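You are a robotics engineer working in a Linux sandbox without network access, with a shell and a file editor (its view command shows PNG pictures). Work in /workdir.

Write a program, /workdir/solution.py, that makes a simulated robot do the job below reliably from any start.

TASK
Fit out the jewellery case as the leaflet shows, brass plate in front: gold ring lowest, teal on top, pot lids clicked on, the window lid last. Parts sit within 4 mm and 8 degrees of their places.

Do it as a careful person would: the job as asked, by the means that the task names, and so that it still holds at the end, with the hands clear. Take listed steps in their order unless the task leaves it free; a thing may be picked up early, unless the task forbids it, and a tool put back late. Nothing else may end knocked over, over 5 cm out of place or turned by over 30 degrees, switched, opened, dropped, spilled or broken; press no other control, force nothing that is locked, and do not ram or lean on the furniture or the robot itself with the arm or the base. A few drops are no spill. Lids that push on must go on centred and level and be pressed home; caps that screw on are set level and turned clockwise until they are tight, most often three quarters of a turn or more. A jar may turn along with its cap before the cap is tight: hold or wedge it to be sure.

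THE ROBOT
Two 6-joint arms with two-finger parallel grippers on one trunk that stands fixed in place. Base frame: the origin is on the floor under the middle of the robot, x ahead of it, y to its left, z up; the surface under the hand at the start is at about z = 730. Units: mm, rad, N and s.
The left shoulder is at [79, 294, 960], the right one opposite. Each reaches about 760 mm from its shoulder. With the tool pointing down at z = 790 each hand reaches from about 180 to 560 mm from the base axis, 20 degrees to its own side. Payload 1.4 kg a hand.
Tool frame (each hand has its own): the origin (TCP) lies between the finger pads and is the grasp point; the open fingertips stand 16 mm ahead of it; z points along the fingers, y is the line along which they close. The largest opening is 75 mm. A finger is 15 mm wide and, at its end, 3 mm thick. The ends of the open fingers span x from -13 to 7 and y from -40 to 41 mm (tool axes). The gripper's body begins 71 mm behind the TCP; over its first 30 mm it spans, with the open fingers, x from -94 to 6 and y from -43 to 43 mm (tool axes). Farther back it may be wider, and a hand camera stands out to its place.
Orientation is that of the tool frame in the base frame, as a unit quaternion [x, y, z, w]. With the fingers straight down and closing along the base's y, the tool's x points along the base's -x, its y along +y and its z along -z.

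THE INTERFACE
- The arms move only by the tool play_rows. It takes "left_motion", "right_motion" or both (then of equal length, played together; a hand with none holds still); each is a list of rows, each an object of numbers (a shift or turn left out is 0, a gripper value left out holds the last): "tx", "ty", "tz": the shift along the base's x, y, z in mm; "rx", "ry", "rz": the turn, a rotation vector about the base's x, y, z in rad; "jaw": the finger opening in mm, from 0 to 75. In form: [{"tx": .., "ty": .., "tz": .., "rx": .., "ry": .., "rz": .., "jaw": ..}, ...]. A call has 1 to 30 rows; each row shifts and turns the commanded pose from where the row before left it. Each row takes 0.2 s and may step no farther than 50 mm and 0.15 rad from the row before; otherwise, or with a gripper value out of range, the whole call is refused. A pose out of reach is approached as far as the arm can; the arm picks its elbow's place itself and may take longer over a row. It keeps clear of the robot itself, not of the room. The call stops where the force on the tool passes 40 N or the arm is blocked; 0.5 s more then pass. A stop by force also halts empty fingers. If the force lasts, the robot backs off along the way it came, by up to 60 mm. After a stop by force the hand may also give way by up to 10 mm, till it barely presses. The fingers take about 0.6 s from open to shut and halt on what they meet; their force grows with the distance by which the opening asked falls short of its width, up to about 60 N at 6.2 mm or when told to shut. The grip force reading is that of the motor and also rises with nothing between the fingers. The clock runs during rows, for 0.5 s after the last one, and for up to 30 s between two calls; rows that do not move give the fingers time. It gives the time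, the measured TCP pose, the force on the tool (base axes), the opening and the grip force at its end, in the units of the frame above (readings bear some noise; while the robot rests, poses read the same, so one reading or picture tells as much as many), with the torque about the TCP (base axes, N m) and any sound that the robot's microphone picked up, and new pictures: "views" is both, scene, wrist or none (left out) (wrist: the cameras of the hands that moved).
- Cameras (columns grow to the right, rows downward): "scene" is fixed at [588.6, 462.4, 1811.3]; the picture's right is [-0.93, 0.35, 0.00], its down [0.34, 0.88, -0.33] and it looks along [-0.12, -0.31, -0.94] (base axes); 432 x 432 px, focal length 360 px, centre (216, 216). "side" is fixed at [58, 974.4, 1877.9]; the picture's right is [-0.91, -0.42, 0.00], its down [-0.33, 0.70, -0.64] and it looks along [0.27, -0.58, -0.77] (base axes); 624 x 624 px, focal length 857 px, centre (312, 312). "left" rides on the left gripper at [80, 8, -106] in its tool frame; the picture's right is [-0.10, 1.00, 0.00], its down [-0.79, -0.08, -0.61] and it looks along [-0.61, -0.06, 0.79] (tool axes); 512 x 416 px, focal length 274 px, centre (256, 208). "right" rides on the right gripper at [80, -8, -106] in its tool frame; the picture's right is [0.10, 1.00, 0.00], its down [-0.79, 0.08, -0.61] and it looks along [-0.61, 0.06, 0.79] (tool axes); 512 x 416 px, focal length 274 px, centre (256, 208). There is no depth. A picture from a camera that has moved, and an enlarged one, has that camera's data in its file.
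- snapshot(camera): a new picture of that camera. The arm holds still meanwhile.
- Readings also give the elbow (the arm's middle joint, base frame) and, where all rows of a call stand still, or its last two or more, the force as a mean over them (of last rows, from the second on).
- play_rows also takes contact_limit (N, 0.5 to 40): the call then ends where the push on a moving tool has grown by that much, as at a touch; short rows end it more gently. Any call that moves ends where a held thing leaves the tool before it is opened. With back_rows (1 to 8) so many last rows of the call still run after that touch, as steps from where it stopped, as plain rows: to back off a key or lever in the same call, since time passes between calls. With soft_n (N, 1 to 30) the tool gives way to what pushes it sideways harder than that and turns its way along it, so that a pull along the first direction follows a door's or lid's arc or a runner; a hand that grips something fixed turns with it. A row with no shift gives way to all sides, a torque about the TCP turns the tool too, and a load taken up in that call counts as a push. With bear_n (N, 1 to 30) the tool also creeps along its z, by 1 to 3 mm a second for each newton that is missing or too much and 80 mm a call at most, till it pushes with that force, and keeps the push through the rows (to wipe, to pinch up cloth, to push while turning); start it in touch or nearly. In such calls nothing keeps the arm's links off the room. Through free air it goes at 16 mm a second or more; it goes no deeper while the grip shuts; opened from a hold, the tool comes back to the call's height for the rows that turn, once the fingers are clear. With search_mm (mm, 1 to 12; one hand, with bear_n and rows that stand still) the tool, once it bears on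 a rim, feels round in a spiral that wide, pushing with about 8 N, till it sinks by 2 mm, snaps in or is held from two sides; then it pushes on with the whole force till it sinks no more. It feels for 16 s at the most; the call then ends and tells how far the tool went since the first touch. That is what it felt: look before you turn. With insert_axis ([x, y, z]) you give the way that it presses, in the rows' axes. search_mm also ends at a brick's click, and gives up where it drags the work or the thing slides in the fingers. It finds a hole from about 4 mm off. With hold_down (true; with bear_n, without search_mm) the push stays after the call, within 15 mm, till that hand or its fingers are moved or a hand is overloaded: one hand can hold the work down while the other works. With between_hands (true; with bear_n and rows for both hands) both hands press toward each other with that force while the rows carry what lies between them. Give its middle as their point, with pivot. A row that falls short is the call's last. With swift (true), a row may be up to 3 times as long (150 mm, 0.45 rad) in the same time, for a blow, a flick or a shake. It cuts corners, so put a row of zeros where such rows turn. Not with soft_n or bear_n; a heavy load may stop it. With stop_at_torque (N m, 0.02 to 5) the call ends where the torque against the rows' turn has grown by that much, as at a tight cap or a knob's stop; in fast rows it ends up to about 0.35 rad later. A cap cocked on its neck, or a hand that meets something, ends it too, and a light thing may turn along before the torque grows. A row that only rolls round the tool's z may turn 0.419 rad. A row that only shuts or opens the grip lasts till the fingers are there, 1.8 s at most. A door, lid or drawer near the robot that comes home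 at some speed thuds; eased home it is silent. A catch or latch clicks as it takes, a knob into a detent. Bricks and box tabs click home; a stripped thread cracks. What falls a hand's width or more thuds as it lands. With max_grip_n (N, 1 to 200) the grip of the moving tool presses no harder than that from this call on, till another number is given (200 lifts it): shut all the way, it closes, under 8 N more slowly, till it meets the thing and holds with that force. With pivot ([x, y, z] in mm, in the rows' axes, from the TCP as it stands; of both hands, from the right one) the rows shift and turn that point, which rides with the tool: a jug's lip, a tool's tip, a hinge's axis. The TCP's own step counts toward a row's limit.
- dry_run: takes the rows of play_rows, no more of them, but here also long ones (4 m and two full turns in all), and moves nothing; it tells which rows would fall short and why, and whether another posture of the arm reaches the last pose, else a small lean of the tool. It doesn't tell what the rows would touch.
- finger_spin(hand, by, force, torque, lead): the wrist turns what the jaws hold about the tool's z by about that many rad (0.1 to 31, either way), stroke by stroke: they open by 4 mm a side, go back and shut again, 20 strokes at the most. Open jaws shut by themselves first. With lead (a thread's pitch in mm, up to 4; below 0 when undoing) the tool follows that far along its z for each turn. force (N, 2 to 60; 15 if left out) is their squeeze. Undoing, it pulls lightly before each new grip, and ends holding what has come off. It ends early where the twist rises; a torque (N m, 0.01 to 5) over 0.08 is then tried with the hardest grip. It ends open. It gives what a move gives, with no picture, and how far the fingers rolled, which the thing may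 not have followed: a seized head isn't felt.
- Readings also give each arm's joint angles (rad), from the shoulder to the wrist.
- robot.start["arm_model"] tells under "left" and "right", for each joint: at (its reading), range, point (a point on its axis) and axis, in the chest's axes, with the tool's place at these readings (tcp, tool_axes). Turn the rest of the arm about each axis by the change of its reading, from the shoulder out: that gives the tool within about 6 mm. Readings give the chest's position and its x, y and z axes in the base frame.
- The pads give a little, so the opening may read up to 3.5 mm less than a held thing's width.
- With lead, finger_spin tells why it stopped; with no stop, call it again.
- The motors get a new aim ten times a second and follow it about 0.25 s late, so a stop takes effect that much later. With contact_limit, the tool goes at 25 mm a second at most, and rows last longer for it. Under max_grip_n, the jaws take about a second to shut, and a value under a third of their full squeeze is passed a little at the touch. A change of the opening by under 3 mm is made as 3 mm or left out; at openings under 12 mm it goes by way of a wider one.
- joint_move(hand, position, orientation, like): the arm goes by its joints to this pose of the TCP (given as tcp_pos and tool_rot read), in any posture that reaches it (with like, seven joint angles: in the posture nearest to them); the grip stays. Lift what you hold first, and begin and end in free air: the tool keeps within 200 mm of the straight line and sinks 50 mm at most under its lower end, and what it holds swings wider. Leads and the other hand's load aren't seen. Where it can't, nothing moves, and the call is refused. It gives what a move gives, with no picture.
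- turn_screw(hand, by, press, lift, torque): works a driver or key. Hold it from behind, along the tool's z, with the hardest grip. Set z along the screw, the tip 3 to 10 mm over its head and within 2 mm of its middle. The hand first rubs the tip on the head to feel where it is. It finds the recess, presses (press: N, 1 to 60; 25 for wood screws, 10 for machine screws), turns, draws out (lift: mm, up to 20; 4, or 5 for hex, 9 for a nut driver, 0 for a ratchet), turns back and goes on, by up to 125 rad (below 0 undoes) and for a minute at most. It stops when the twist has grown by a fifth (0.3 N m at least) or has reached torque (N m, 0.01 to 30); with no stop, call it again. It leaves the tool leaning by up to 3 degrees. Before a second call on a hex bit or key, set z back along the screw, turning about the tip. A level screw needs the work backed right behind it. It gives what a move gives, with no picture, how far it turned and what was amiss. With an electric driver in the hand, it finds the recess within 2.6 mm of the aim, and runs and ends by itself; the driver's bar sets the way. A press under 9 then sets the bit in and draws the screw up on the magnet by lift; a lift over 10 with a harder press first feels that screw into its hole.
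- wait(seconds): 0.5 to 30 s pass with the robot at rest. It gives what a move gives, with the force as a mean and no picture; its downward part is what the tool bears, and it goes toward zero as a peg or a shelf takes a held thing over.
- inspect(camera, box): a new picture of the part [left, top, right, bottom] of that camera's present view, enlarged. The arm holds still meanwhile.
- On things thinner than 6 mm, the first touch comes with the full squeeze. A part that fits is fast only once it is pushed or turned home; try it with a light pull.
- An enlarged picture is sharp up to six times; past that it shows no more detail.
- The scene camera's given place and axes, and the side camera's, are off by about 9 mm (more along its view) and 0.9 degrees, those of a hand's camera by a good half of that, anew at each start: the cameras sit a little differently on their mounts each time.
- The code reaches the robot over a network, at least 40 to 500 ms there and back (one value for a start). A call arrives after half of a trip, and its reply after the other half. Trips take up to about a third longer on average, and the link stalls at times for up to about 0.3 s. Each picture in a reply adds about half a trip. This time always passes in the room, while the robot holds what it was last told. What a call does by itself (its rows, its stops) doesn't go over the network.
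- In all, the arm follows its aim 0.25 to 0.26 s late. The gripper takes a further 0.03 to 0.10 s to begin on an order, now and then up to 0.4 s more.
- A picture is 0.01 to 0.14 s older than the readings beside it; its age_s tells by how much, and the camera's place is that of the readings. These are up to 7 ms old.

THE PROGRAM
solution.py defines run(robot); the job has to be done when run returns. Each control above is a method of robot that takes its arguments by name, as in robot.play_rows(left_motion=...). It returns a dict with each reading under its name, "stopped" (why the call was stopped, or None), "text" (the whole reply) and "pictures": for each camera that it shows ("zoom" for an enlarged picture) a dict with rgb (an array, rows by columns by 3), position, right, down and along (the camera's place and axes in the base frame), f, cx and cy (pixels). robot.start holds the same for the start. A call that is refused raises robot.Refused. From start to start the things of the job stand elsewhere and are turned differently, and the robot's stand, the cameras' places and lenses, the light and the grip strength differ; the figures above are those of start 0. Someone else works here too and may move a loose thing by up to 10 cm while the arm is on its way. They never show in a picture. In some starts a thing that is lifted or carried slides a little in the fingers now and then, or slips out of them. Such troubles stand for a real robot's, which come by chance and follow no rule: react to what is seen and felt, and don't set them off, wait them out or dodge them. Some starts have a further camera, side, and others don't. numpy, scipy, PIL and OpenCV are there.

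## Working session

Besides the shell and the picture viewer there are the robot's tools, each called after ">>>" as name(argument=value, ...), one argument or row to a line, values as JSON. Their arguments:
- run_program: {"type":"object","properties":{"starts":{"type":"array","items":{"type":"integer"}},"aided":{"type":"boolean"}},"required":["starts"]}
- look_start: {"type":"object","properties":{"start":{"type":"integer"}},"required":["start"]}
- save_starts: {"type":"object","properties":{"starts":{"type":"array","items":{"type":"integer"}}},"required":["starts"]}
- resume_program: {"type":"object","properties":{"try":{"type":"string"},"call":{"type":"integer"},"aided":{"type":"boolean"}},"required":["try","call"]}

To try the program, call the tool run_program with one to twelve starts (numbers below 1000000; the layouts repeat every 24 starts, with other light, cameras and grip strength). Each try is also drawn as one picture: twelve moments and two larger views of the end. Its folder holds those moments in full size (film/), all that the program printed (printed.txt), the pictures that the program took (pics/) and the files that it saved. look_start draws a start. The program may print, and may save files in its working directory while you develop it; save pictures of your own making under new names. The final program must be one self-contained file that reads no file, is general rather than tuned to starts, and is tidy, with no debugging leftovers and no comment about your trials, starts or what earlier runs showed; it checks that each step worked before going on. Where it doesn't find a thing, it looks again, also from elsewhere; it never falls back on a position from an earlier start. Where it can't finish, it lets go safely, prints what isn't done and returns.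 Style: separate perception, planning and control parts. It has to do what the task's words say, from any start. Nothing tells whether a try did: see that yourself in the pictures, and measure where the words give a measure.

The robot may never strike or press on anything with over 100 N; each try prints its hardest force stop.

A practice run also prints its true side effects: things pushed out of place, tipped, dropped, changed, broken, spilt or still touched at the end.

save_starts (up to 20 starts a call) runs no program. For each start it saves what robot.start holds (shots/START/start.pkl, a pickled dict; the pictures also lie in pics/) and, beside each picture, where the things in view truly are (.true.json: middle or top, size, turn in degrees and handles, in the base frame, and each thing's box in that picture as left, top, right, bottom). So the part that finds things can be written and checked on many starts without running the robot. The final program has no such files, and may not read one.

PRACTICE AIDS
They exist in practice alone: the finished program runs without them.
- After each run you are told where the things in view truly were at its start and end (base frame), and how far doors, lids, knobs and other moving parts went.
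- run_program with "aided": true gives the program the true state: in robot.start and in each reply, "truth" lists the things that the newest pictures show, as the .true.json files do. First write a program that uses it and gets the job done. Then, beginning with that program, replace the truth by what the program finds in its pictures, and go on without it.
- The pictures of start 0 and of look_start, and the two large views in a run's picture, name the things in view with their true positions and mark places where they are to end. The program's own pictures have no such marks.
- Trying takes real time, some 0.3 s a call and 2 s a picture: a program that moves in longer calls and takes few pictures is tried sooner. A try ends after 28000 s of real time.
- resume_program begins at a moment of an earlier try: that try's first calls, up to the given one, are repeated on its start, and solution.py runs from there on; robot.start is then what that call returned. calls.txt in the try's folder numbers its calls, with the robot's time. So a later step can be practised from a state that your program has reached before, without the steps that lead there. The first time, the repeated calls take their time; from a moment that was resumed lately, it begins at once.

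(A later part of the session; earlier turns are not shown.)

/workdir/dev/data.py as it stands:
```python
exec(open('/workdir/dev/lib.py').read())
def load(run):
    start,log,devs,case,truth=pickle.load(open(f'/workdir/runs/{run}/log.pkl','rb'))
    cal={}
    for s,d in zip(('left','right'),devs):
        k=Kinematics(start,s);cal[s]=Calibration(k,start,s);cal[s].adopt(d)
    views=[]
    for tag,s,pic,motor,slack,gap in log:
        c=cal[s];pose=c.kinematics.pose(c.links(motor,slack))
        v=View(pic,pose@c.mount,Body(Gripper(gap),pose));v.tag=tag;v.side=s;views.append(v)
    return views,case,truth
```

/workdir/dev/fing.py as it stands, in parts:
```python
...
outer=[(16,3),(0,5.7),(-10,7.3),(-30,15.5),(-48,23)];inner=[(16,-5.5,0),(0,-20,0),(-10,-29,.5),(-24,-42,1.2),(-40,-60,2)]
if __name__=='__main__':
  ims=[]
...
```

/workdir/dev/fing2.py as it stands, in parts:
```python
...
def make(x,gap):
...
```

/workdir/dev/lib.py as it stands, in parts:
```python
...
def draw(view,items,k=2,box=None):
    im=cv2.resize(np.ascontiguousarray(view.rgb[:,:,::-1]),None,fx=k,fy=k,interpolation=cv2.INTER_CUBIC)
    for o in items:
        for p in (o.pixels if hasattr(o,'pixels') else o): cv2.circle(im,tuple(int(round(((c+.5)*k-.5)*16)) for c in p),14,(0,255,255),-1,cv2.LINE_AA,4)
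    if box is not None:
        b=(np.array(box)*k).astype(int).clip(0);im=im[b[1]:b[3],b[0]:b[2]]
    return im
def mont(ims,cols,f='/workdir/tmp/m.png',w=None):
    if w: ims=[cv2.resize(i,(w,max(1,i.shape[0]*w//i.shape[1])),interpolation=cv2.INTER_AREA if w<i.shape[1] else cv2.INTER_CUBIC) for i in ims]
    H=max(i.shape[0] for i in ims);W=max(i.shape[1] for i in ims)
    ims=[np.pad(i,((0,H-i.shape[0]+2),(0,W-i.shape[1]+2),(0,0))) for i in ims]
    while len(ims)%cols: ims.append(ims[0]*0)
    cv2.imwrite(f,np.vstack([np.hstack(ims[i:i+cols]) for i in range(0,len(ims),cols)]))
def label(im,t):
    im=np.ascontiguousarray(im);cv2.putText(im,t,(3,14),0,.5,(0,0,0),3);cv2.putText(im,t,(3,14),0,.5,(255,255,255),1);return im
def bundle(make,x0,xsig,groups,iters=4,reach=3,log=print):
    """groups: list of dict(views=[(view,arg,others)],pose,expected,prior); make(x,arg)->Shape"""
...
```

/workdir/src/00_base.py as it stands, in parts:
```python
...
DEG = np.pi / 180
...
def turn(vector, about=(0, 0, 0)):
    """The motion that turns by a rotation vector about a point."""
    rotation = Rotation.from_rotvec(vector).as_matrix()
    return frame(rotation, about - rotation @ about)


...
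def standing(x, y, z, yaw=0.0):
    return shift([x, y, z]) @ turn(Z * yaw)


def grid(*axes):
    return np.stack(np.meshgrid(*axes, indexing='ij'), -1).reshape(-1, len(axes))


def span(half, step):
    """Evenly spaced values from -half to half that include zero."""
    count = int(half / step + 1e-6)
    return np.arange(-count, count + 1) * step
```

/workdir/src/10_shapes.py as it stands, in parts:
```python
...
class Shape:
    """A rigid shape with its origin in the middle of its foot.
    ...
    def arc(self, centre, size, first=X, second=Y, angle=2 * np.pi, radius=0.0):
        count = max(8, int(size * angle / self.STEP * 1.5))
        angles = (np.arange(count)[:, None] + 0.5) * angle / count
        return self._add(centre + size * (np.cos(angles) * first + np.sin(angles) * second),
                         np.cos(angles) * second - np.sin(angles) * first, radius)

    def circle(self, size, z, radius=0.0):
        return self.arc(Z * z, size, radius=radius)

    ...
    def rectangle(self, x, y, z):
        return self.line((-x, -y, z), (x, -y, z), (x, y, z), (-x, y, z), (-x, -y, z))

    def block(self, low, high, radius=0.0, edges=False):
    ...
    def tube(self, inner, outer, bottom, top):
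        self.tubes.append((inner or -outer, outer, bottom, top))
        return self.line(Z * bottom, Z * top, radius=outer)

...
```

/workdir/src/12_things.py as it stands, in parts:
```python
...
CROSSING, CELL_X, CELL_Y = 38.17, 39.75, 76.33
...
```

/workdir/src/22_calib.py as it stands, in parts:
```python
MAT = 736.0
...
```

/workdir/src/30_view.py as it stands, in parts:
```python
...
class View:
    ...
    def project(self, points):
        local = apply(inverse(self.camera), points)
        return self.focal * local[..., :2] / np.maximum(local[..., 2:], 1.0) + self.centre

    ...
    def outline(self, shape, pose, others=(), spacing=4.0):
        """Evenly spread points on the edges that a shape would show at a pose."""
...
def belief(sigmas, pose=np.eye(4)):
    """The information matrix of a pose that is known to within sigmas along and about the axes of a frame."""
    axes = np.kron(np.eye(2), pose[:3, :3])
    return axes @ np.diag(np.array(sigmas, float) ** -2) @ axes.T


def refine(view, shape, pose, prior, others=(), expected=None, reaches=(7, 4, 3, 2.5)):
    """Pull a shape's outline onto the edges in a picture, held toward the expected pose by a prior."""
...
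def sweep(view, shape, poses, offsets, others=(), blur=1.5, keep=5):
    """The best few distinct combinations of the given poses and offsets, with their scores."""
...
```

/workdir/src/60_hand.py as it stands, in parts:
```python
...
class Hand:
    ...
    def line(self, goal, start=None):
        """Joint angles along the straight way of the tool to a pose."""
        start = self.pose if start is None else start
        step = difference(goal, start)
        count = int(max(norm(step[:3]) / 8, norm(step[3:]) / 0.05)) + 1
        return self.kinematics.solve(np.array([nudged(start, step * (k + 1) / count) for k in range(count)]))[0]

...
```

```bash
cd /workdir && cut -c1-330 runs/015_start0/out.txt | sed -n 13,70p; cat runs/015_start0/printed.txt | tail
```

```text
h0 err [ 3.4 -3.1  3.3 -3.8  2.8  7.0] [ 0.1  0.9  0.2 -1.7 -3.4 -4.0]
at d [-0.7  0.0 -0.2 -1.7 -0.8  6.3] lag [ -7.7  22.4 -22.5 -22.4 -17.5  -6.7] F [-5.0  1.4  2.7] [-0.2  1.4 -0.9] 135.3 None
plain 3 d [-1.0  0.1 -3.4 -1.3  2.6  6.3] lag [  1.5  20.9  14.0 -25.7  -1.9   7.8] F [-0.5  0.5  3.0] [-0.1  1.4  0.3] 137.1 None
plain 7 d [-1.3  0.1 -4.6 -1.3  2.9  6.3] lag [  1.6  29.5  15.0 -35.6  -2.1   7.9] F [-0.3  0.6  6.0] [-0.6  2.0  0.1] 138.8 None
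plain 11 d [-1.3  0.1 -4.8 -1.3  2.4  6.3] lag [  1.5  40.9  16.5 -47.9  -2.0   7.8] F [-1.1  0.9  9.6] [-0.9  2.3  0.3] 140.6 None
plain 15 d [-1.1  0.1 -5.3 -1.3  3.0  6.3] lag [  1.4  50.6  19.6 -61.2  -2.1   7.1] F [-2.1  0.8 12.5] [-0.5  2.5  0.2] 142.3 None
plain 19 d [-1.1  0.1 -5.7 -1.2  3.2  6.3] lag [  1.1  61.2  21.5 -73.9  -2.1   7.0] F [-2.3  0.8 15.9] [-0.8  2.4  0.5] 144.1 None
plain 23 d [-1.2  0.1 -6.1 -1.2  3.1  6.3] lag [  1.2  73.0  22.0 -85.9  -2.1   7.0] F [-3.4  0.6 19.3] [-0.1  2.6  0.3] 145.9 None
plain 27 d [-1.3  0.1 -6.3 -1.2  3.5  6.3] lag [  0.5  84.3  23.5 -99.2  -2.4   6.9] F [-3.8  0.7 21.7] [-0.5  3.3  0.4] 147.6 None
plain 31 d [-1.2  0.1 -6.5 -1.3  2.8  6.3] lag [   0.3   96.4   24.0 -110.9   -2.3    6.8] F [-4.8  0.7 24.2] [-0.6  3.2  0.4] 149.4 None
plain 35 d [-1.1  0.1 -7.2 -1.2  3.1  6.3] lag [   0.3  106.8   25.0 -122.5   -1.9    6.8] F [-6.2  1.2 27.9] [-0.8  3.1  0.5] 151.1 None
plain 39 d [-1.7  0.2 -8.0 -0.9  5.7  6.3] lag [   0.3  116.9   25.5 -135.8   -1.9    6.8] F [-7.0  1.3 30.9] [-0.6  2.9  0.5] 152.8 None
plain 43 d [ -2.6   0.3 -10.2  -0.2  11.4   6.3] lag [   0.2  122.0   26.8 -147.8   -1.5    6.7] F [-7.3  1.0 31.9] [-0.5  2.8  0.4] 154.6 None
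h1 err [-2.4  4.6 -2.2  0.1 -0.0 -0.2] [ 0.1 -0.8 -0.9  0.2  2.5 -2.1]
touch d [-0.5 -0.0 -4.9 -0.6 -1.7 -0.1] lag [ -1.3  41.3  15.6 -43.3  -1.8   2.8] F [-1.7 -0.3  8.6] [-0.1  1.6  0.1] 161.2 None
F 2 d [-0.6 -0.0 -5.1 -0.6 -1.4  0.1] lag [ -0.8  48.7  19.8 -42.1  -2.3   3.0] F [-0.6  0.2 11.7] [ 0.0  2.3  0.2] 163.2 None
F 5 d [-0.7 -0.0 -5.7 -0.5 -0.7  0.1] lag [ -1.0  58.7  26.1 -39.2  -2.3   2.9] F [  0.0   0.2  14.8] [-0.5  2.7  0.2] 165.1 None
F 10 d [-1.1  0.0 -6.3 -0.3  1.0  0.1] lag [ -1.1  76.6  36.8 -36.4  -3.3   2.9] F [-0.3 -0.2 18.5] [-0.1  2.5  0.2] 167.1 None
F 15 d [-1.3  0.0 -6.8 -0.3  1.4  0.6] lag [ -1.3  95.0  46.9 -32.5  -4.7   3.5] F [ 0.2 -0.1 22.6] [ 0.0  3.0  0.0] 169.1 None
F 20 d [-2.1  0.1 -7.8  0.0  4.5  0.6] lag [  0.3 111.8  57.0 -29.4  -4.6   3.5] F [-1.2  0.3 27.4] [-0.3  2.3  0.1] 171.0 None
F 25 d [ -5.8   0.6 -10.8   1.3  15.4   0.6] lag [ -1.2 125.1  61.6 -25.5  -6.0   3.1] F [ 0.9 -0.2 29.9] [-0.2  2.9  0.4] 173.0 None
h2 err [-0.8 -0.2  4.3 -4.6 -0.5 -2.3] [-0.5 -0.2 -0.8  0.0 -0.6  1.5]
jm d [-15.6  10.2  59.4  -1.5  -0.4   1.2] lag [  5.0 -29.7 -22.4  22.9  13.7  13.7] F [ 0.1 -1.0 -4.4] [ 0.2 -1.0  0.8] 178.3 None
1.200000000000017 time: 178.3
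left_tcp_pos: [384.2, 274.3, 818.7]
left_tool_rot: [0.016, 0.993, 0.009, 0.119]
left_force: [0.1, -1.0, -4.4]
left_ft_torque: [0.02, -0.1,
at d [ 0.4  0.5  0.1  2.8 -2.6  0.6] lag [ -7.1  22.1 -19.2 -23.3 -13.9 -11.8] F [-5.9  1.4  2.2] [-0.3  1.2 -0.6] 180.8 None
h3 err [ 2.3 -0.0  3.0 -7.8  1.5  4.0] [ 0.8  0.6 -0.6 -1.1 -4.7 -1.9]
 | []
bear d [-0.4  0.2 -5.6  6.7  4.5  2.6] lag [ -4.5   3.2 -17.7 -13.3 -10.0  -7.8] F [-8.4  1.8 12.7] [-0.8  0.7 -0.5] 189.5 None
 | []
after d [-0.3  0.2 -5.7  6.9  5.9  2.6] lag [ -4.5   1.6 -15.5 -15.3  -9.9  -7.8] F [-8.8  1.8 14.8] [-1.0  0.6 -0.4] 191.0 None
h4 err [ -1.6  40.6  33.5 -86.7  -2.4  -0.4] [  1.8  -0.3 -18.5   1.0 -12.7  -0.7]
jm d [-10.5   9.4  61.8  -0.0 -24.4  -2.9] lag [  8.1 -22.5 -22.5  39.2  17.1  11.8] F [-0.5 -0.6 -4.0] [ 0.4 -0.9  0.6] 194.3 None
1.200000000000017 time: 194.3
left_tcp_pos: [389.1, 273.3, 820.9]
left_tool_rot: [0.018, 0.991, 0.01, 0.132]
left_force: [-0.5, -0.6, -4.0]
left_ft_torque: [0.04, -0.09
h5 err [-1.7  0.5  0.6 -5.2  1.4 -1.9] [ 0.9 -0.9 -0.3 -2.1 -3.9 -0.1]
at d [ 0.1 -0.8 -0.0  5.1 -3.4  0.2] lag [ -1.7  23.4 -20.1 -22.7 -10.6  -7.4] F [-6.1  2.5  2.4] [-0.4  1.1 -1.0] 201.5 None
 | ["stopped in row 4 (left hand): the force on the tool changed by as much as was asked; the commanded pose now lies on the row's line, as far along as the tool got"]
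limit d [ 1.2 -0.7 -3.9  3.0 -4.6  1.7] lag [ -3.5  10.6 -19.5  -9.0 -12.5  -7.3] F [ 0.0  0.0  2.0] [ 0.2  0.2  0.4] 203.3 stopped in row 4 (left hand): the force on the tool changed by as much as was asked; the commanded pose now lies on the row's line, as far along as the tool got
 | []
after d [ 1.2 -0.7 -3.9  3.0 -4.6  1.7] lag [ -3.5  10.6 -19.5  -9.0 -12.5  -7.3] F [-0.4  0.2  1.5] [-0.5 -0.5 -0.1] 204.8 None
h6 err [  1.2 -12.9  19.4   8.1  10.0   9.8] [ -7.8  -0.1  -0.3  -6.5  15.4 -10.4]
jm d [-16.7   9.5  62.9  -7.3   0.7 -10.3] lag [  4.7 -19.0 -21.6  10.4   5.5   3.2] F [-0.7 -0.6 -2.9] [ 0.2 -0.6  0.2] 208.1 None
1.1999999999999886 time: 208.1
left_tcp_pos: [382.8, 273.5, 821.8]
left_tool_rot: [0.022, 0.993, 0.006, 0.119]
left_force: [-0.7, -0.6, -2.9]
left_ft_torque: [0.02, -0.0
at d [-0.5  0.2  0.6  0.2  2.1  0.2] lag [ -6.8  24.1 -17.6 -30.2 -17.0 -11.2] F [-5.1  0.8  3.1] [-0.3  1.1 -0.6] 210.7 None
h7 err [-0.8  3.4 -5.5  3.1 -2.5 -0.2] [ 0.9  0.1  0.1  2.5  0.8 -0.1]
right 0 err [ -3.8 -13.0  18.7 -16.9   4.7   5.3] fing 0.86 case 0.83 591 [  9.0 -12.7 -21.0 -50.3  31.9  12.4] [ 535.8  180.3  737.5] 1.0 1.6
right 1 err [  0.8 -12.2  29.2 -16.6  11.4   7.1] fing 0.87 case 0.79 667 [ 1.4  2.4  1.3 -1.2 -3.0 -2.8] [ 536.5  183.4  736.8] 0.7 0.5
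```

```bash
cd /workdir && python - <<'E'
exec(open('/workdir/dev/data.py').read())
V,case,T=load('015_start0')
mont([label(cv2.rotate(v.rgb[:,:,::-1],cv2.ROTATE_180),str(i)) for i,v in enumerate(V) if v.tag=='side z'],5,w=400)
E
```

```text
(no output)
```

View /workdir/tmp/m.png

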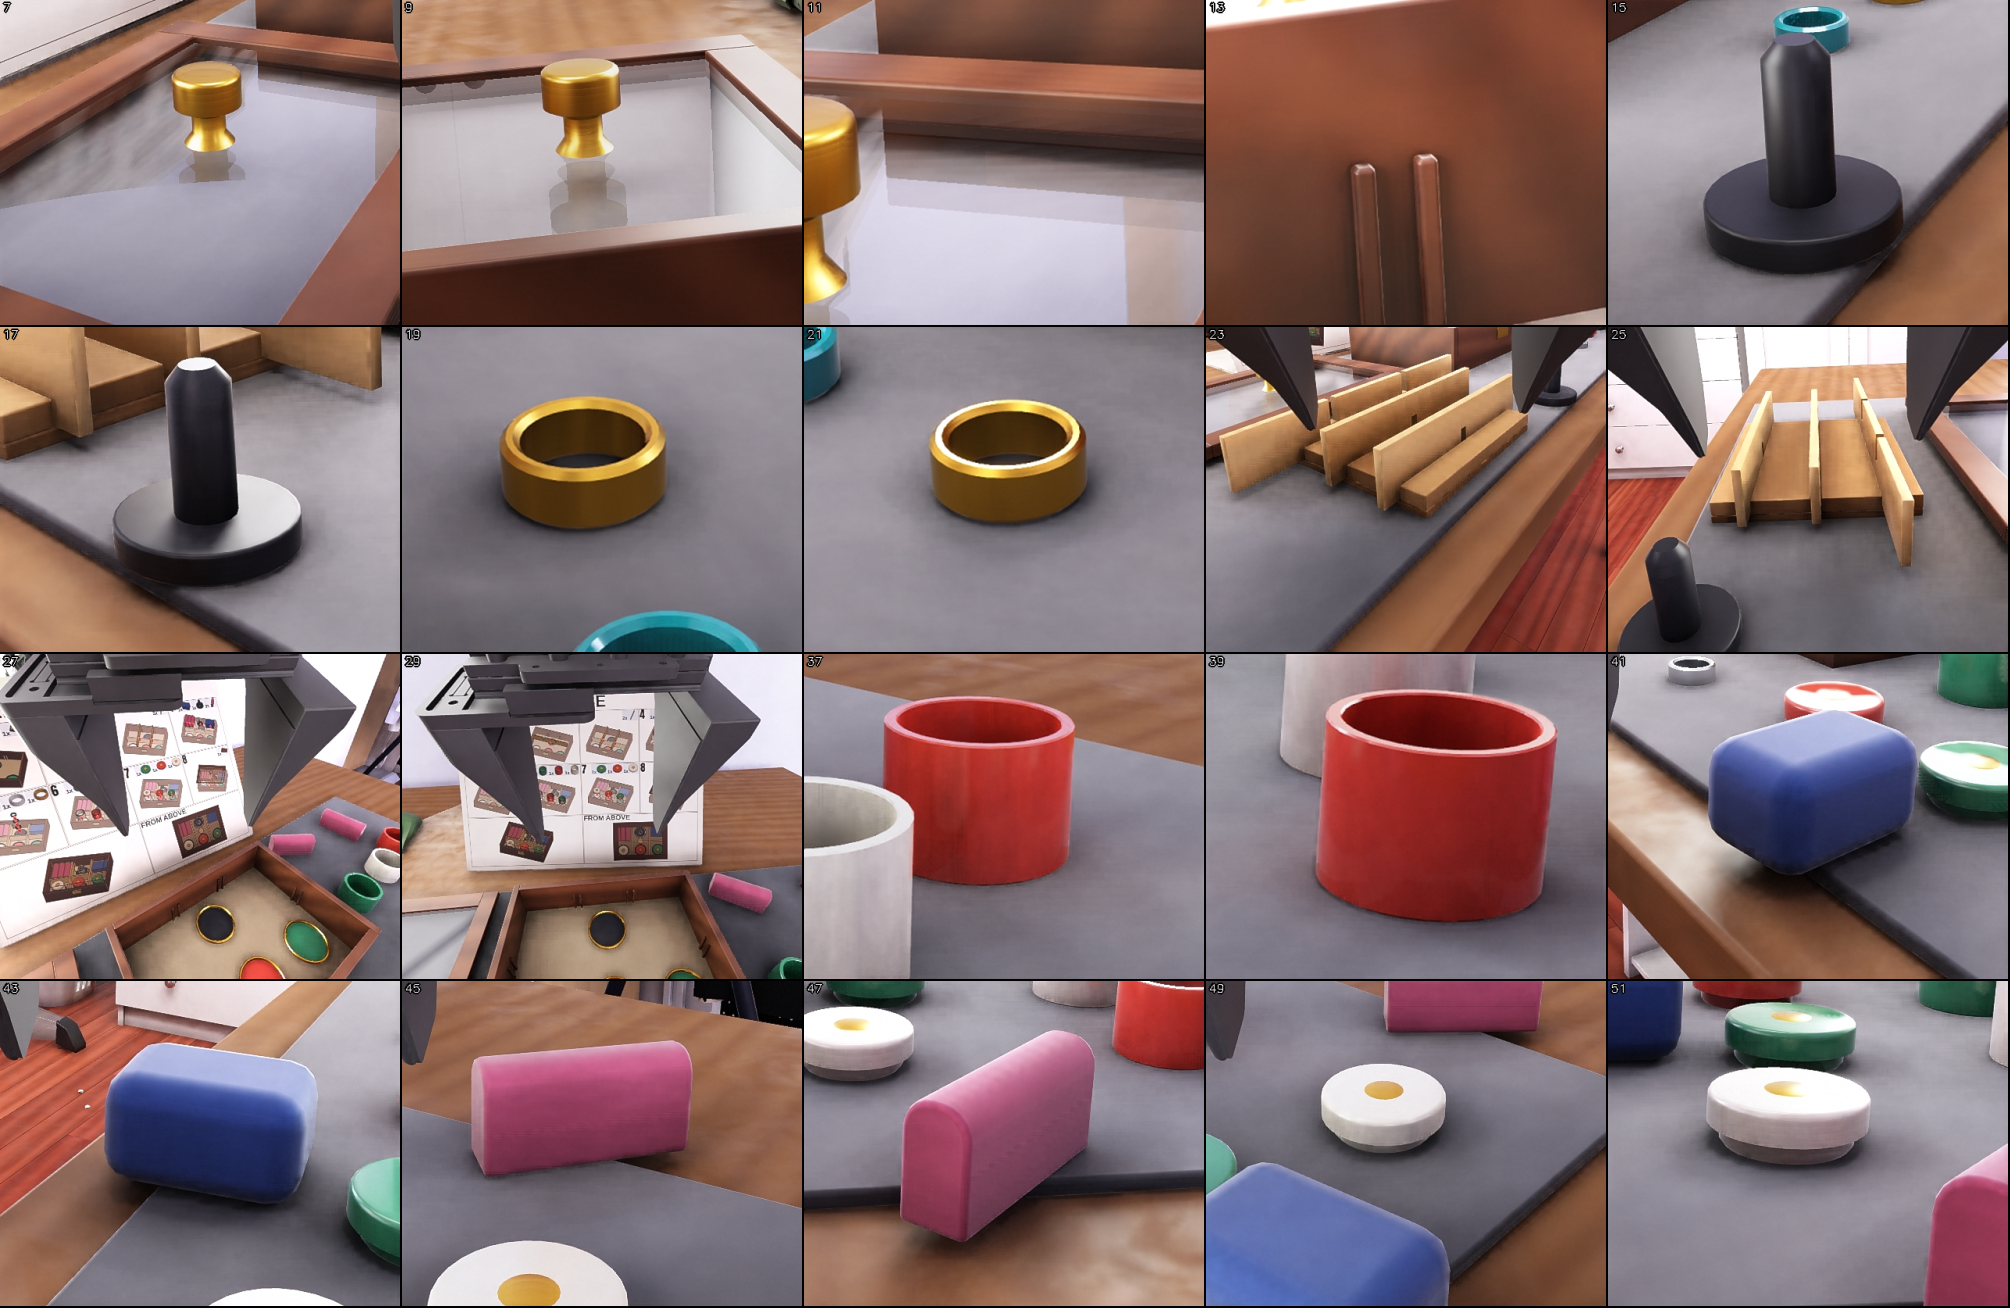

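```bash
cd /workdir && cat > dev/dims.py <<'E'
exec(open('/workdir/dev/data.py').read())
V,case,T=load('015_start0');V2,case2,_=load('014_start0')
def ring(x,a=None):
    R,r,c,H=12,x[0],x[1],x[2]
    return Shape().tube(r,R,c,H-c).circle(R,H-c).circle(R,c).circle(r,H-c).circle(r,c)
def pot(x,a=None):
    return Shape().tube(x[0],22,0,x[1]).tube(0,21,0,x[2]).circle(22-x[3],x[1]-x[3],x[3]).circle(x[0],x[1]-.3).circle(22-x[3],x[3],x[3])
def cap(x,a=None):
    R,H,P,r,g,c=x
    return Shape().tube(0,R,P,H-c).tube(0,r,0,P).circle(R-c,H-c,c).circle(R,P).circle(r,0.5).circle(g,H)
def post(x,a=None):
    B,r,S,t,c=x
    return Shape().tube(0,22,0,B).tube(0,r,B,S).circle(22-c,B-c,c).circle(22-c,c,c).circle(t,44).circle(r,S).circle(r,B)
def roll(x,a=None):
    w,l,H,c=x
    s=Shape().block((-l,-w,0),(l,w,H-w)).block((-l,-w,2),(l,w,H),w)
    s.line((-l,0,H-w),(l,0,H-w),radius=w)
    for sg in(1,-1):
        s.arc(np.array([sg*(l-c),0,H-w]),w-c,Y,Z,np.pi,c).line((sg*(l-c),-w+c,H-w),(sg*(l-c),-w+c,c),(sg*(l-c),w-c,c),(sg*(l-c),w-c,H-w),radius=c).line((-l+c,sg*(w-c),c),(l-c,sg*(w-c),c),radius=c)
    return s
def pillow(x,a=None): return Shape().block((-x[0],-x[1],0),(x[0],x[1],x[2]),x[3],True)
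def knob(x,a=None):
    R,L,c,s,f,G=x
    return Shape().tube(0,R,L,39-c).tube(0,s,G+4,L).circle(R-c,39-c,c).circle(R-c,L+c,c).circle(f,G)
ims=[]
def go(make,x0,sig,views,c,yaw=0):
    gs=[]
    for v,cs in views:
        p0=standing(*(np.array(c)+(cs[:2,3]-[540,170])),MAT,yaw);k=v.focal/274
        best=sweep(v,make(x0),[p0@turn(Z*a) for a in ([0,.04,-.04] if yaw else [0])],grid(span(24,.5),span(24,.5),[0]),blur=2,keep=1)[0][1]
        pr=belief([20,20,3,.015,.015,.1]);f=refine(v,make(x0),best,pr,reaches=(12,9,7,5))
        gs.append(dict(views=[(v,None,())],pose=f.pose,expected=best,prior=pr))
    L=[];x=bundle(make,x0,sig,gs,5,(7,6,5,4,4),log=lambda *a:L.append(a));print(make.__name__,*L[-2],*L[-1])
    for g in gs[:2]:
        v=g['views'][0][0];o=v.outline(make(x),g['pose'],spacing=9);lo=o.pixels.min(0)-15;hi=o.pixels.max(0)+15;ims.append(cv2.rotate(draw(v,[o],2,[*lo,*hi]),cv2.ROTATE_180))
W=lambda idx,tag:[(V[i],case) for i in idx]+[(v,case2) for v in V2 if v.tag==tag]
if __name__=='__main__':
    go(ring,[9.3,1,9],[1,.5,.5],W([19,21],'gold band0 z'),(388,141))
    go(pot,[18.5,32,4,.8],[1,.5,.01,.3],W([37,39],'red earring0 z'),(513,-181))
    go(cap,[22,14,6,18,7,1.2],[1,2,2,1,1,.5],W([49,51],'red earring1 z'),(392,-195))
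    go(post,[7,7.5,39,4,.8],[2,1,2,1,.3],W([15,17],'post0 z'),(336,305))
    go(roll,[10.5,35.5,36,1.5],[.5,.1,1,.5],W([45,47],'roll0 z'),(424,-281),227*DEG)
    go(pillow,[31,22,36,9],[.1,1,1,2],W([41,43],'pillow0 z'),(335,-99),9*DEG)
    go(knob,[11,27,1.5,5.5,8,12],[.1,2,.5,1,1,3],W([7,9],'window lid0 z'),(560,450))
    mont(ims,5,w=380)
E
python dev/dims.py
```

```text
Traceback (most recent call last):
  File "/workdir/dev/dims.py", line 38, in <module>
    go(ring,[9.3,1,9],[1,.5,.5],W([19,21],'gold band0 z'),(388,141))
    ~~^^^^^^^^^^^^^^^^^^^^^^^^^^^^^^^^^^^^^^^^^^^^^^^^^^^^^^^^^^^^^^
  File "/workdir/dev/dims.py", line 30, in go
    best=sweep(v,make(x0),[p0@turn(Z*a) for a in ([0,.04,-.04] if yaw else [0])],grid(span(24,.5),span(24,.5),[0]),blur=2,keep=1)[0][1]
         ~~~~~^^^^^^^^^^^^^^^^^^^^^^^^^^^^^^^^^^^^^^^^^^^^^^^^^^^^^^^^^^^^^^^^^^^^^^^^^^^^^^^^^^^^^^^^^^^^^^^^^^^^^^^^^^^^^^^^^^^
  File "/workdir/src/30_view.py", line 131, in sweep
    outline = view.outline(shape, pose, others, spacing=5.0)
  File "/workdir/src/30_view.py", line 50, in outline
    keep = keep[self.sees(points[keep], [Body(shape, pose), *others])]
                                         ~~~~^^^^^^^^^^^^^
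  File "/workdir/src/10_shapes.py", line 115, in __init__
    self.low, self.high = shape.bounds()
                          ~~~~~~~~~~~~^^
  File "/workdir/src/10_shapes.py", line 63, in bounds
    return np.min(corners, axis=0, initial=np.inf), np.max(corners, axis=0, initial=-np.inf)
           ~~~~~~^^^^^^^^^^^^^^^^^^^^^^^^^^^^^^^^^
OverflowError: cannot convert float infinity to integer
```

View /workdir/tmp/m.png

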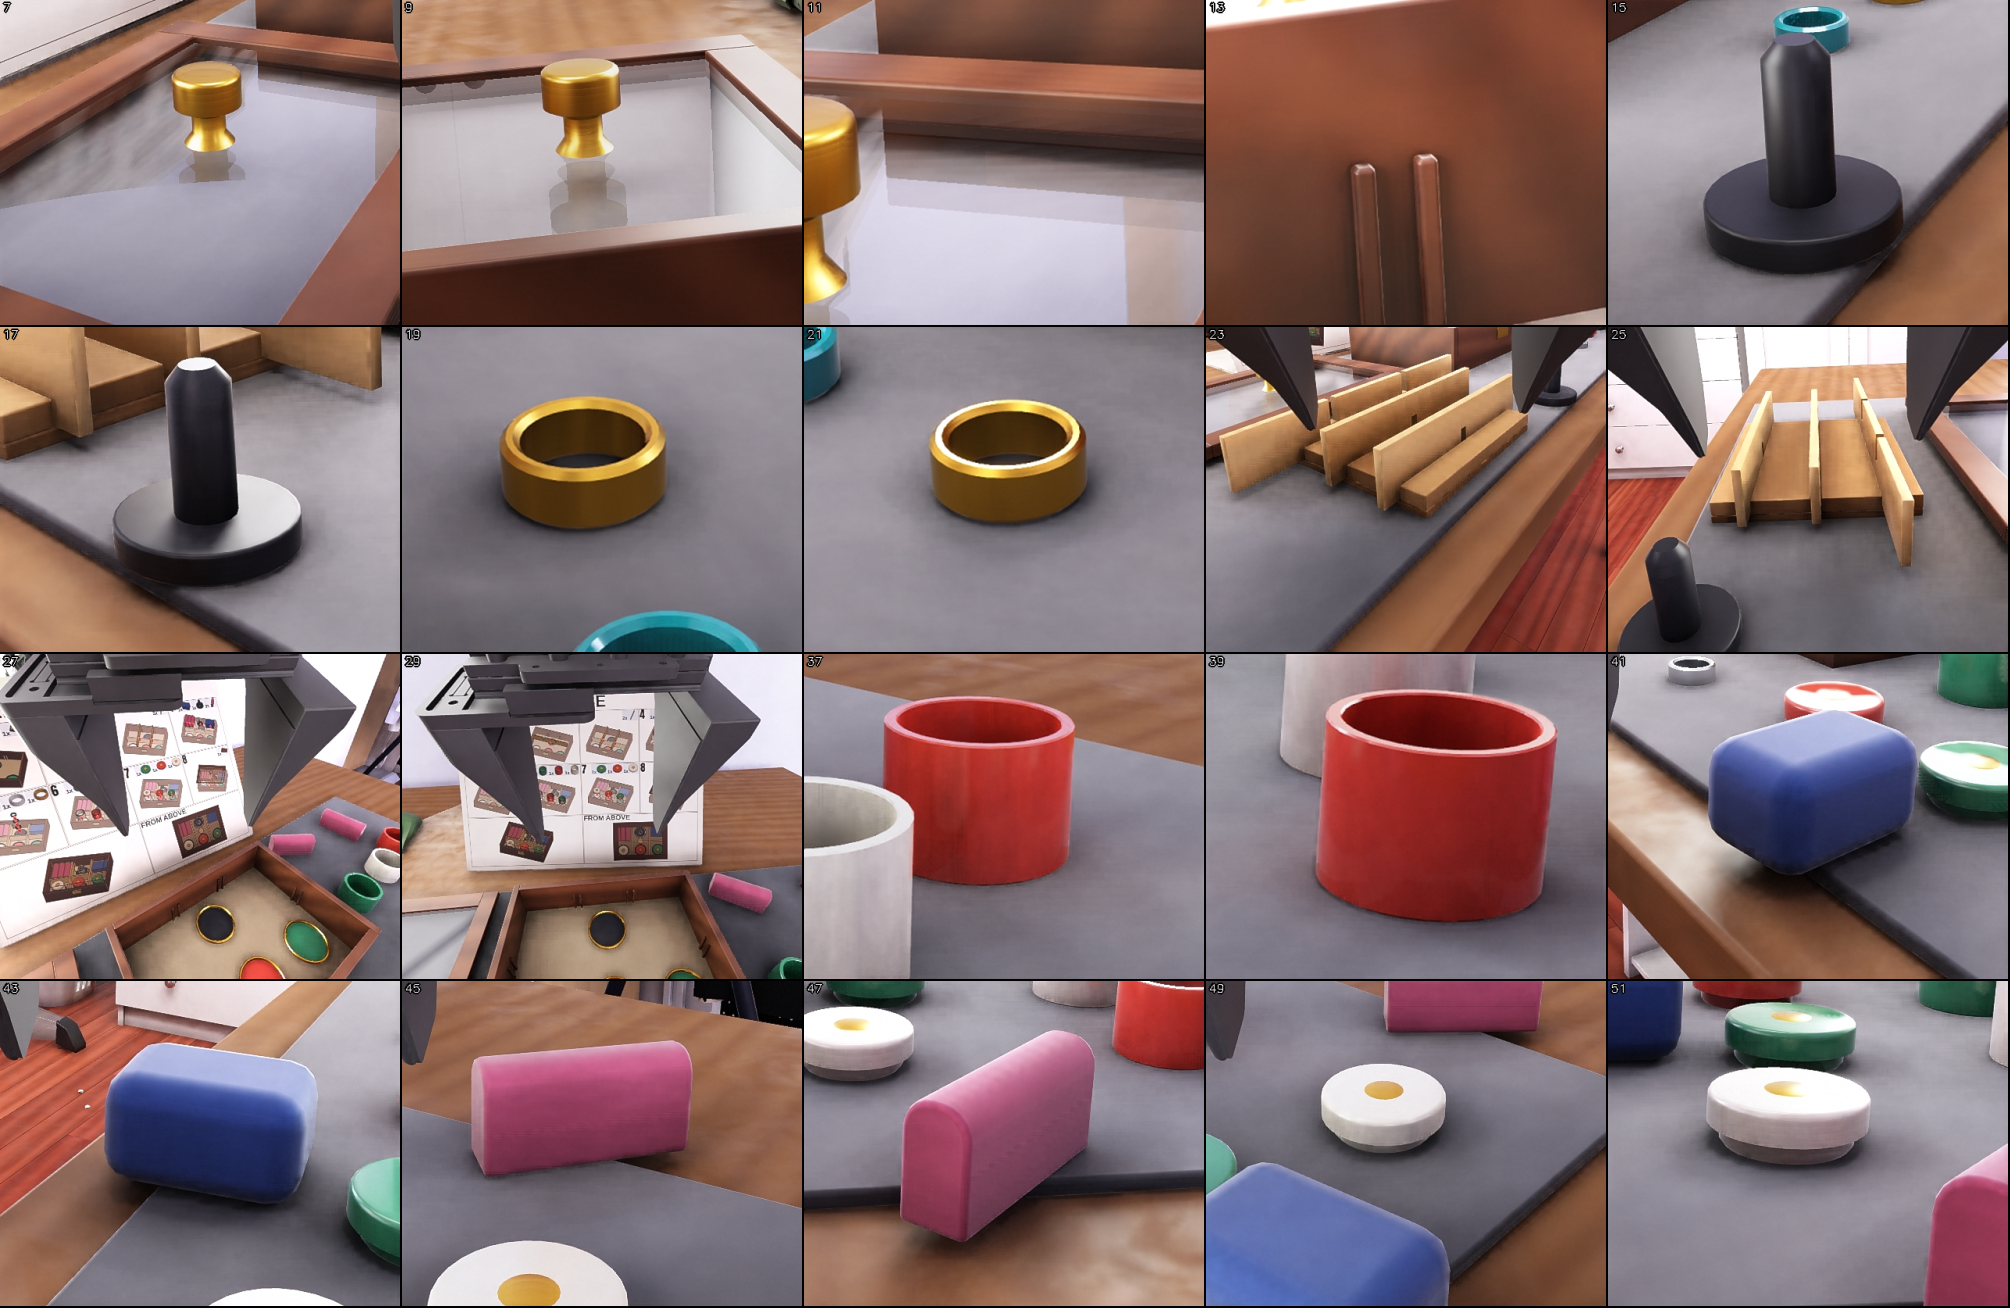

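```bash
cd /workdir && python - <<'E'
s=open('src/10_shapes.py').read()
s=s.replace("        return np.min(corners, axis=0, initial=np.inf), np.max(corners, axis=0, initial=-np.inf)","        corners = np.array(corners, float).reshape(-1, 3)\n        return corners.min(0, initial=np.inf), corners.max(0, initial=-np.inf)")
open('src/10_shapes.py','w').write(s)
E
rm tmp/m.png; sed -i 's/mont(ims,5,w=380)/mont(ims,7,w=260)/' dev/dims.py; python dev/dims.py
```

```text
ring 4 rms 0.499 w 0.85 [9.06 0.7  8.93] sd [0.02 0.22 0.44]
pot 4 rms 0.497 w 0.85 [19.   31.76  4.    0.05] sd [0.02 0.05 0.01 0.01]
cap 4 rms 0.608 w 0.84 [22.49 14.46  6.23 18.4   6.78  0.13] sd [0.14 0.12 0.1  0.15 0.07 0.02]
post 4 rms 0.504 w 0.84 [ 7.47  7.56 39.82  4.37  0.41] sd [0.04 0.02 0.07 0.03 0.02]
roll 4 rms 0.811 w 0.78 [10.51 35.47 36.35  0.48] sd [0.04 0.09 0.14 0.02]
pillow 4 rms 0.295 w 0.89 [31.   22.01 36.25 10.45] sd [0.09 0.08 0.19 0.17]
knob 4 rms 0.643 w 0.84 [11.45 26.98  0.57  5.76  8.5  13.66] sd [0.06 0.12 0.02 0.12 0.08 0.19]
```

View /workdir/tmp/m.png

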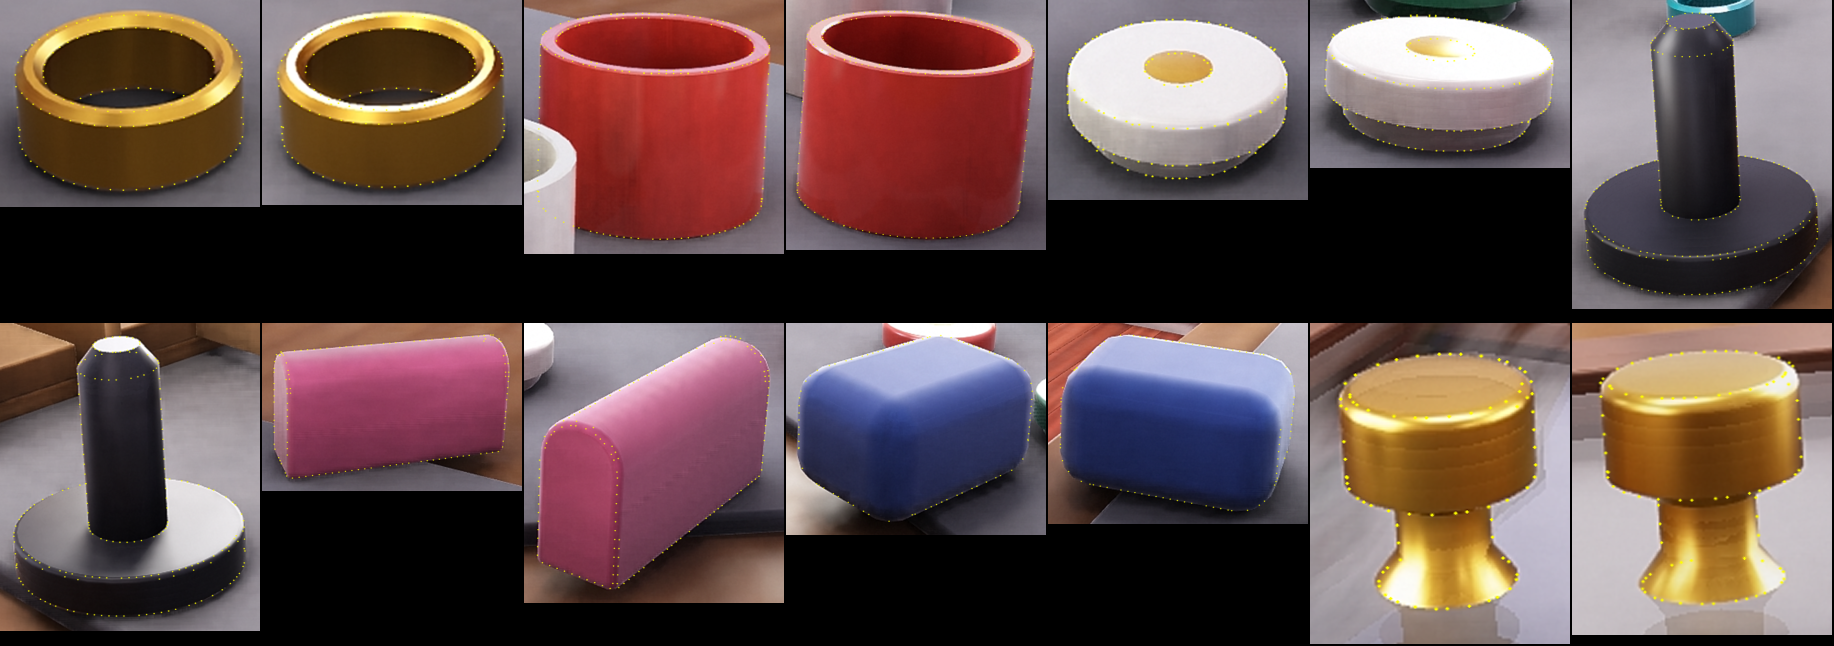

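```bash
cd /workdir && rm tmp/m.png; python - <<'E'
exec(open('/workdir/dev/data.py').read())
V,case,T=load('015_start0')
ims=[]
for i in (6,8,10):
    v=V[i];c=np.array([560,450,745])+(case[:3,3]-[540,170,736])*[1,1,0];px=v.project(c+grid([-95,95],[-130,130],[-10,30]))
    lo=px.min(0).clip(0);hi=px.max(0).clip(0,v.size);ims.append(cv2.rotate(draw(v,[],3,[*lo,*hi]),cv2.ROTATE_180))
ims.append(cv2.rotate(draw(V[23],[],2),cv2.ROTATE_180))
mont(ims,2,w=800)
E
```

```text
(no output)
```

View /workdir/tmp/m.png

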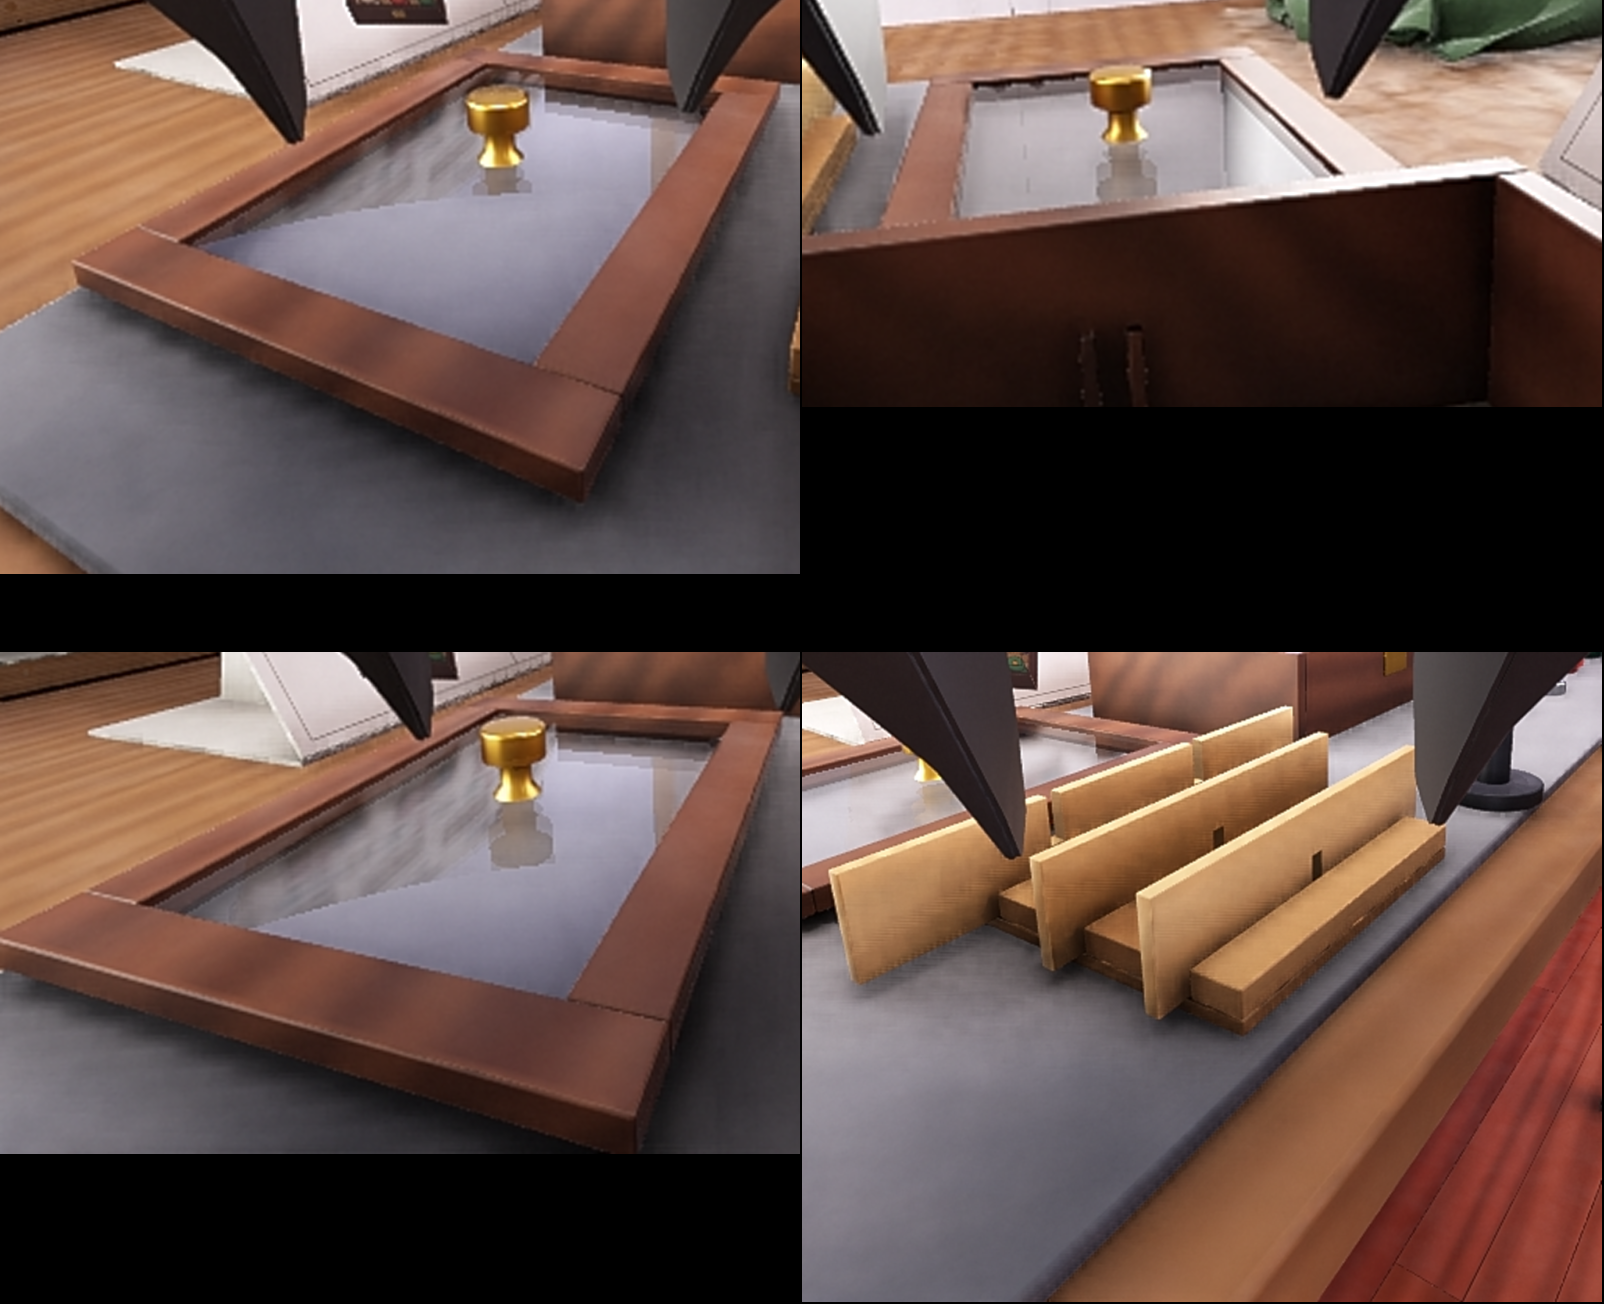

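```bash
cd /workdir && rm tmp/m.png; cat > dev/dims2.py <<'E'
exec(open('/workdir/dev/data.py').read())
V,case,T=load('015_start0');V2,case2,_=load('014_start0')
def lid(x,a=None):
    w,B,Tp,R,L=x
    s=Shape().rectangle(85,120,B).rectangle(85,120,Tp).rectangle(85-w,120-w,Tp)
    for g in(1,-1): s.block((g*85,-120,B),(g*(85-w),120,Tp)).block((-85,g*120,B),(85,g*(120-w),Tp))
    return s.tube(0,R,L,38.5).circle(R,38.6).circle(R,L).tube(0,5.5,17,L)
def rack(x,a=None):
    X1,Y1,H,n,d,x0=x
    s=Shape()
    for a,b in((-X1,-43.2),(-36.8,-3.2),(3.2,36.8),(43.2,X1)): s.block((a,-Y1,0),(b,Y1,H),edges=True)
    for xx,l,ns in((-40,76.5,[0]),(0,76.5,[0]),(40,111.5,[-CROSSING,CROSSING])):
        s.block((xx-2.5,-l,5),(xx+2.5,l,39),edges=True)
        for y in ns:
            for sx in(2.5,-2.5):
                s.line((xx+sx,y-n,39 if y else 15),(xx+sx,y-n,39-d if y else 5+x0),(xx+sx,y+n,39-d if y else 5+x0),(xx+sx,y+n,39 if y else 15))
    return s
ims=[]
def go(make,x0,sig,views,c,yaw=0.017):
    gs=[]
    for v,cs in views:
        p0=standing(*(np.array(c)+(cs[:2,3]-[540,170])),MAT,yaw)
        best=sweep(v,make(x0),[p0@turn(Z*a) for a in [0,.02,-.02,.04,-.04]],grid(span(16,1),span(16,1),[0]),blur=2,keep=1)[0][1]
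        pr=belief([20,20,3,.015,.015,.1]);f=refine(v,make(x0),best,pr,reaches=(9,7,5,4));print(round(f.support,2),end=' ')
        gs.append(dict(views=[(v,None,())],pose=f.pose,expected=best,prior=pr))
    L=[];x=bundle(make,x0,sig,gs,5,(6,5,4,3,3),log=lambda *a:L.append(a));print(make.__name__,*L[-2],*L[-1])
    for g in gs[:2]:
        v=g['views'][0][0];o=v.outline(make(x),g['pose'],spacing=5);lo=o.pixels.min(0)-15;hi=o.pixels.max(0)+15;ims.append(cv2.rotate(draw(v,[o],2,[*lo,*hi]),cv2.ROTATE_180))
W=lambda idx,tag:[(V[i],case) for i in idx]+[(v,case2) for v in V2 if v.tag in tag]
go(lid,[20,5,15,11,27.5],[2,2,2,.5,1],W([6,10],['window lid0']),(560,450))
go(rack,[58,60,15,3,17,17],[4,6,2,1,2,2],W([23,25],['short div0 z']),(385,447))
mont(ims,4,w=480)
v=V[28];cv2.imwrite('tmp/a.png',np.hstack([draw(V[i],[],1) for i in (26,28)]+[V2[6].rgb[:,:,::-1],V2[7].rgb[:,:,::-1]]))
E
python dev/dims2.py; python - <<'E'
import cv2,numpy as np
a=cv2.imread('/workdir/tmp/m.png');print(a.shape)
E
```

```text
0.77 0.77 0.76 0.74 0.74 lid 4 rms 0.248 w 0.86 [21.78  6.83 15.05 11.48 27.21] sd [0.07 0.28 0.24 0.12 0.41]
0.72 0.65 0.68 0.8 0.7 rack 4 rms 0.382 w 0.81 [60.04 61.33 13.44  2.96 17.4  17.13] sd [0.03 0.1  0.07 0.09 0.48 0.41]
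(446, 1928, 3)
```

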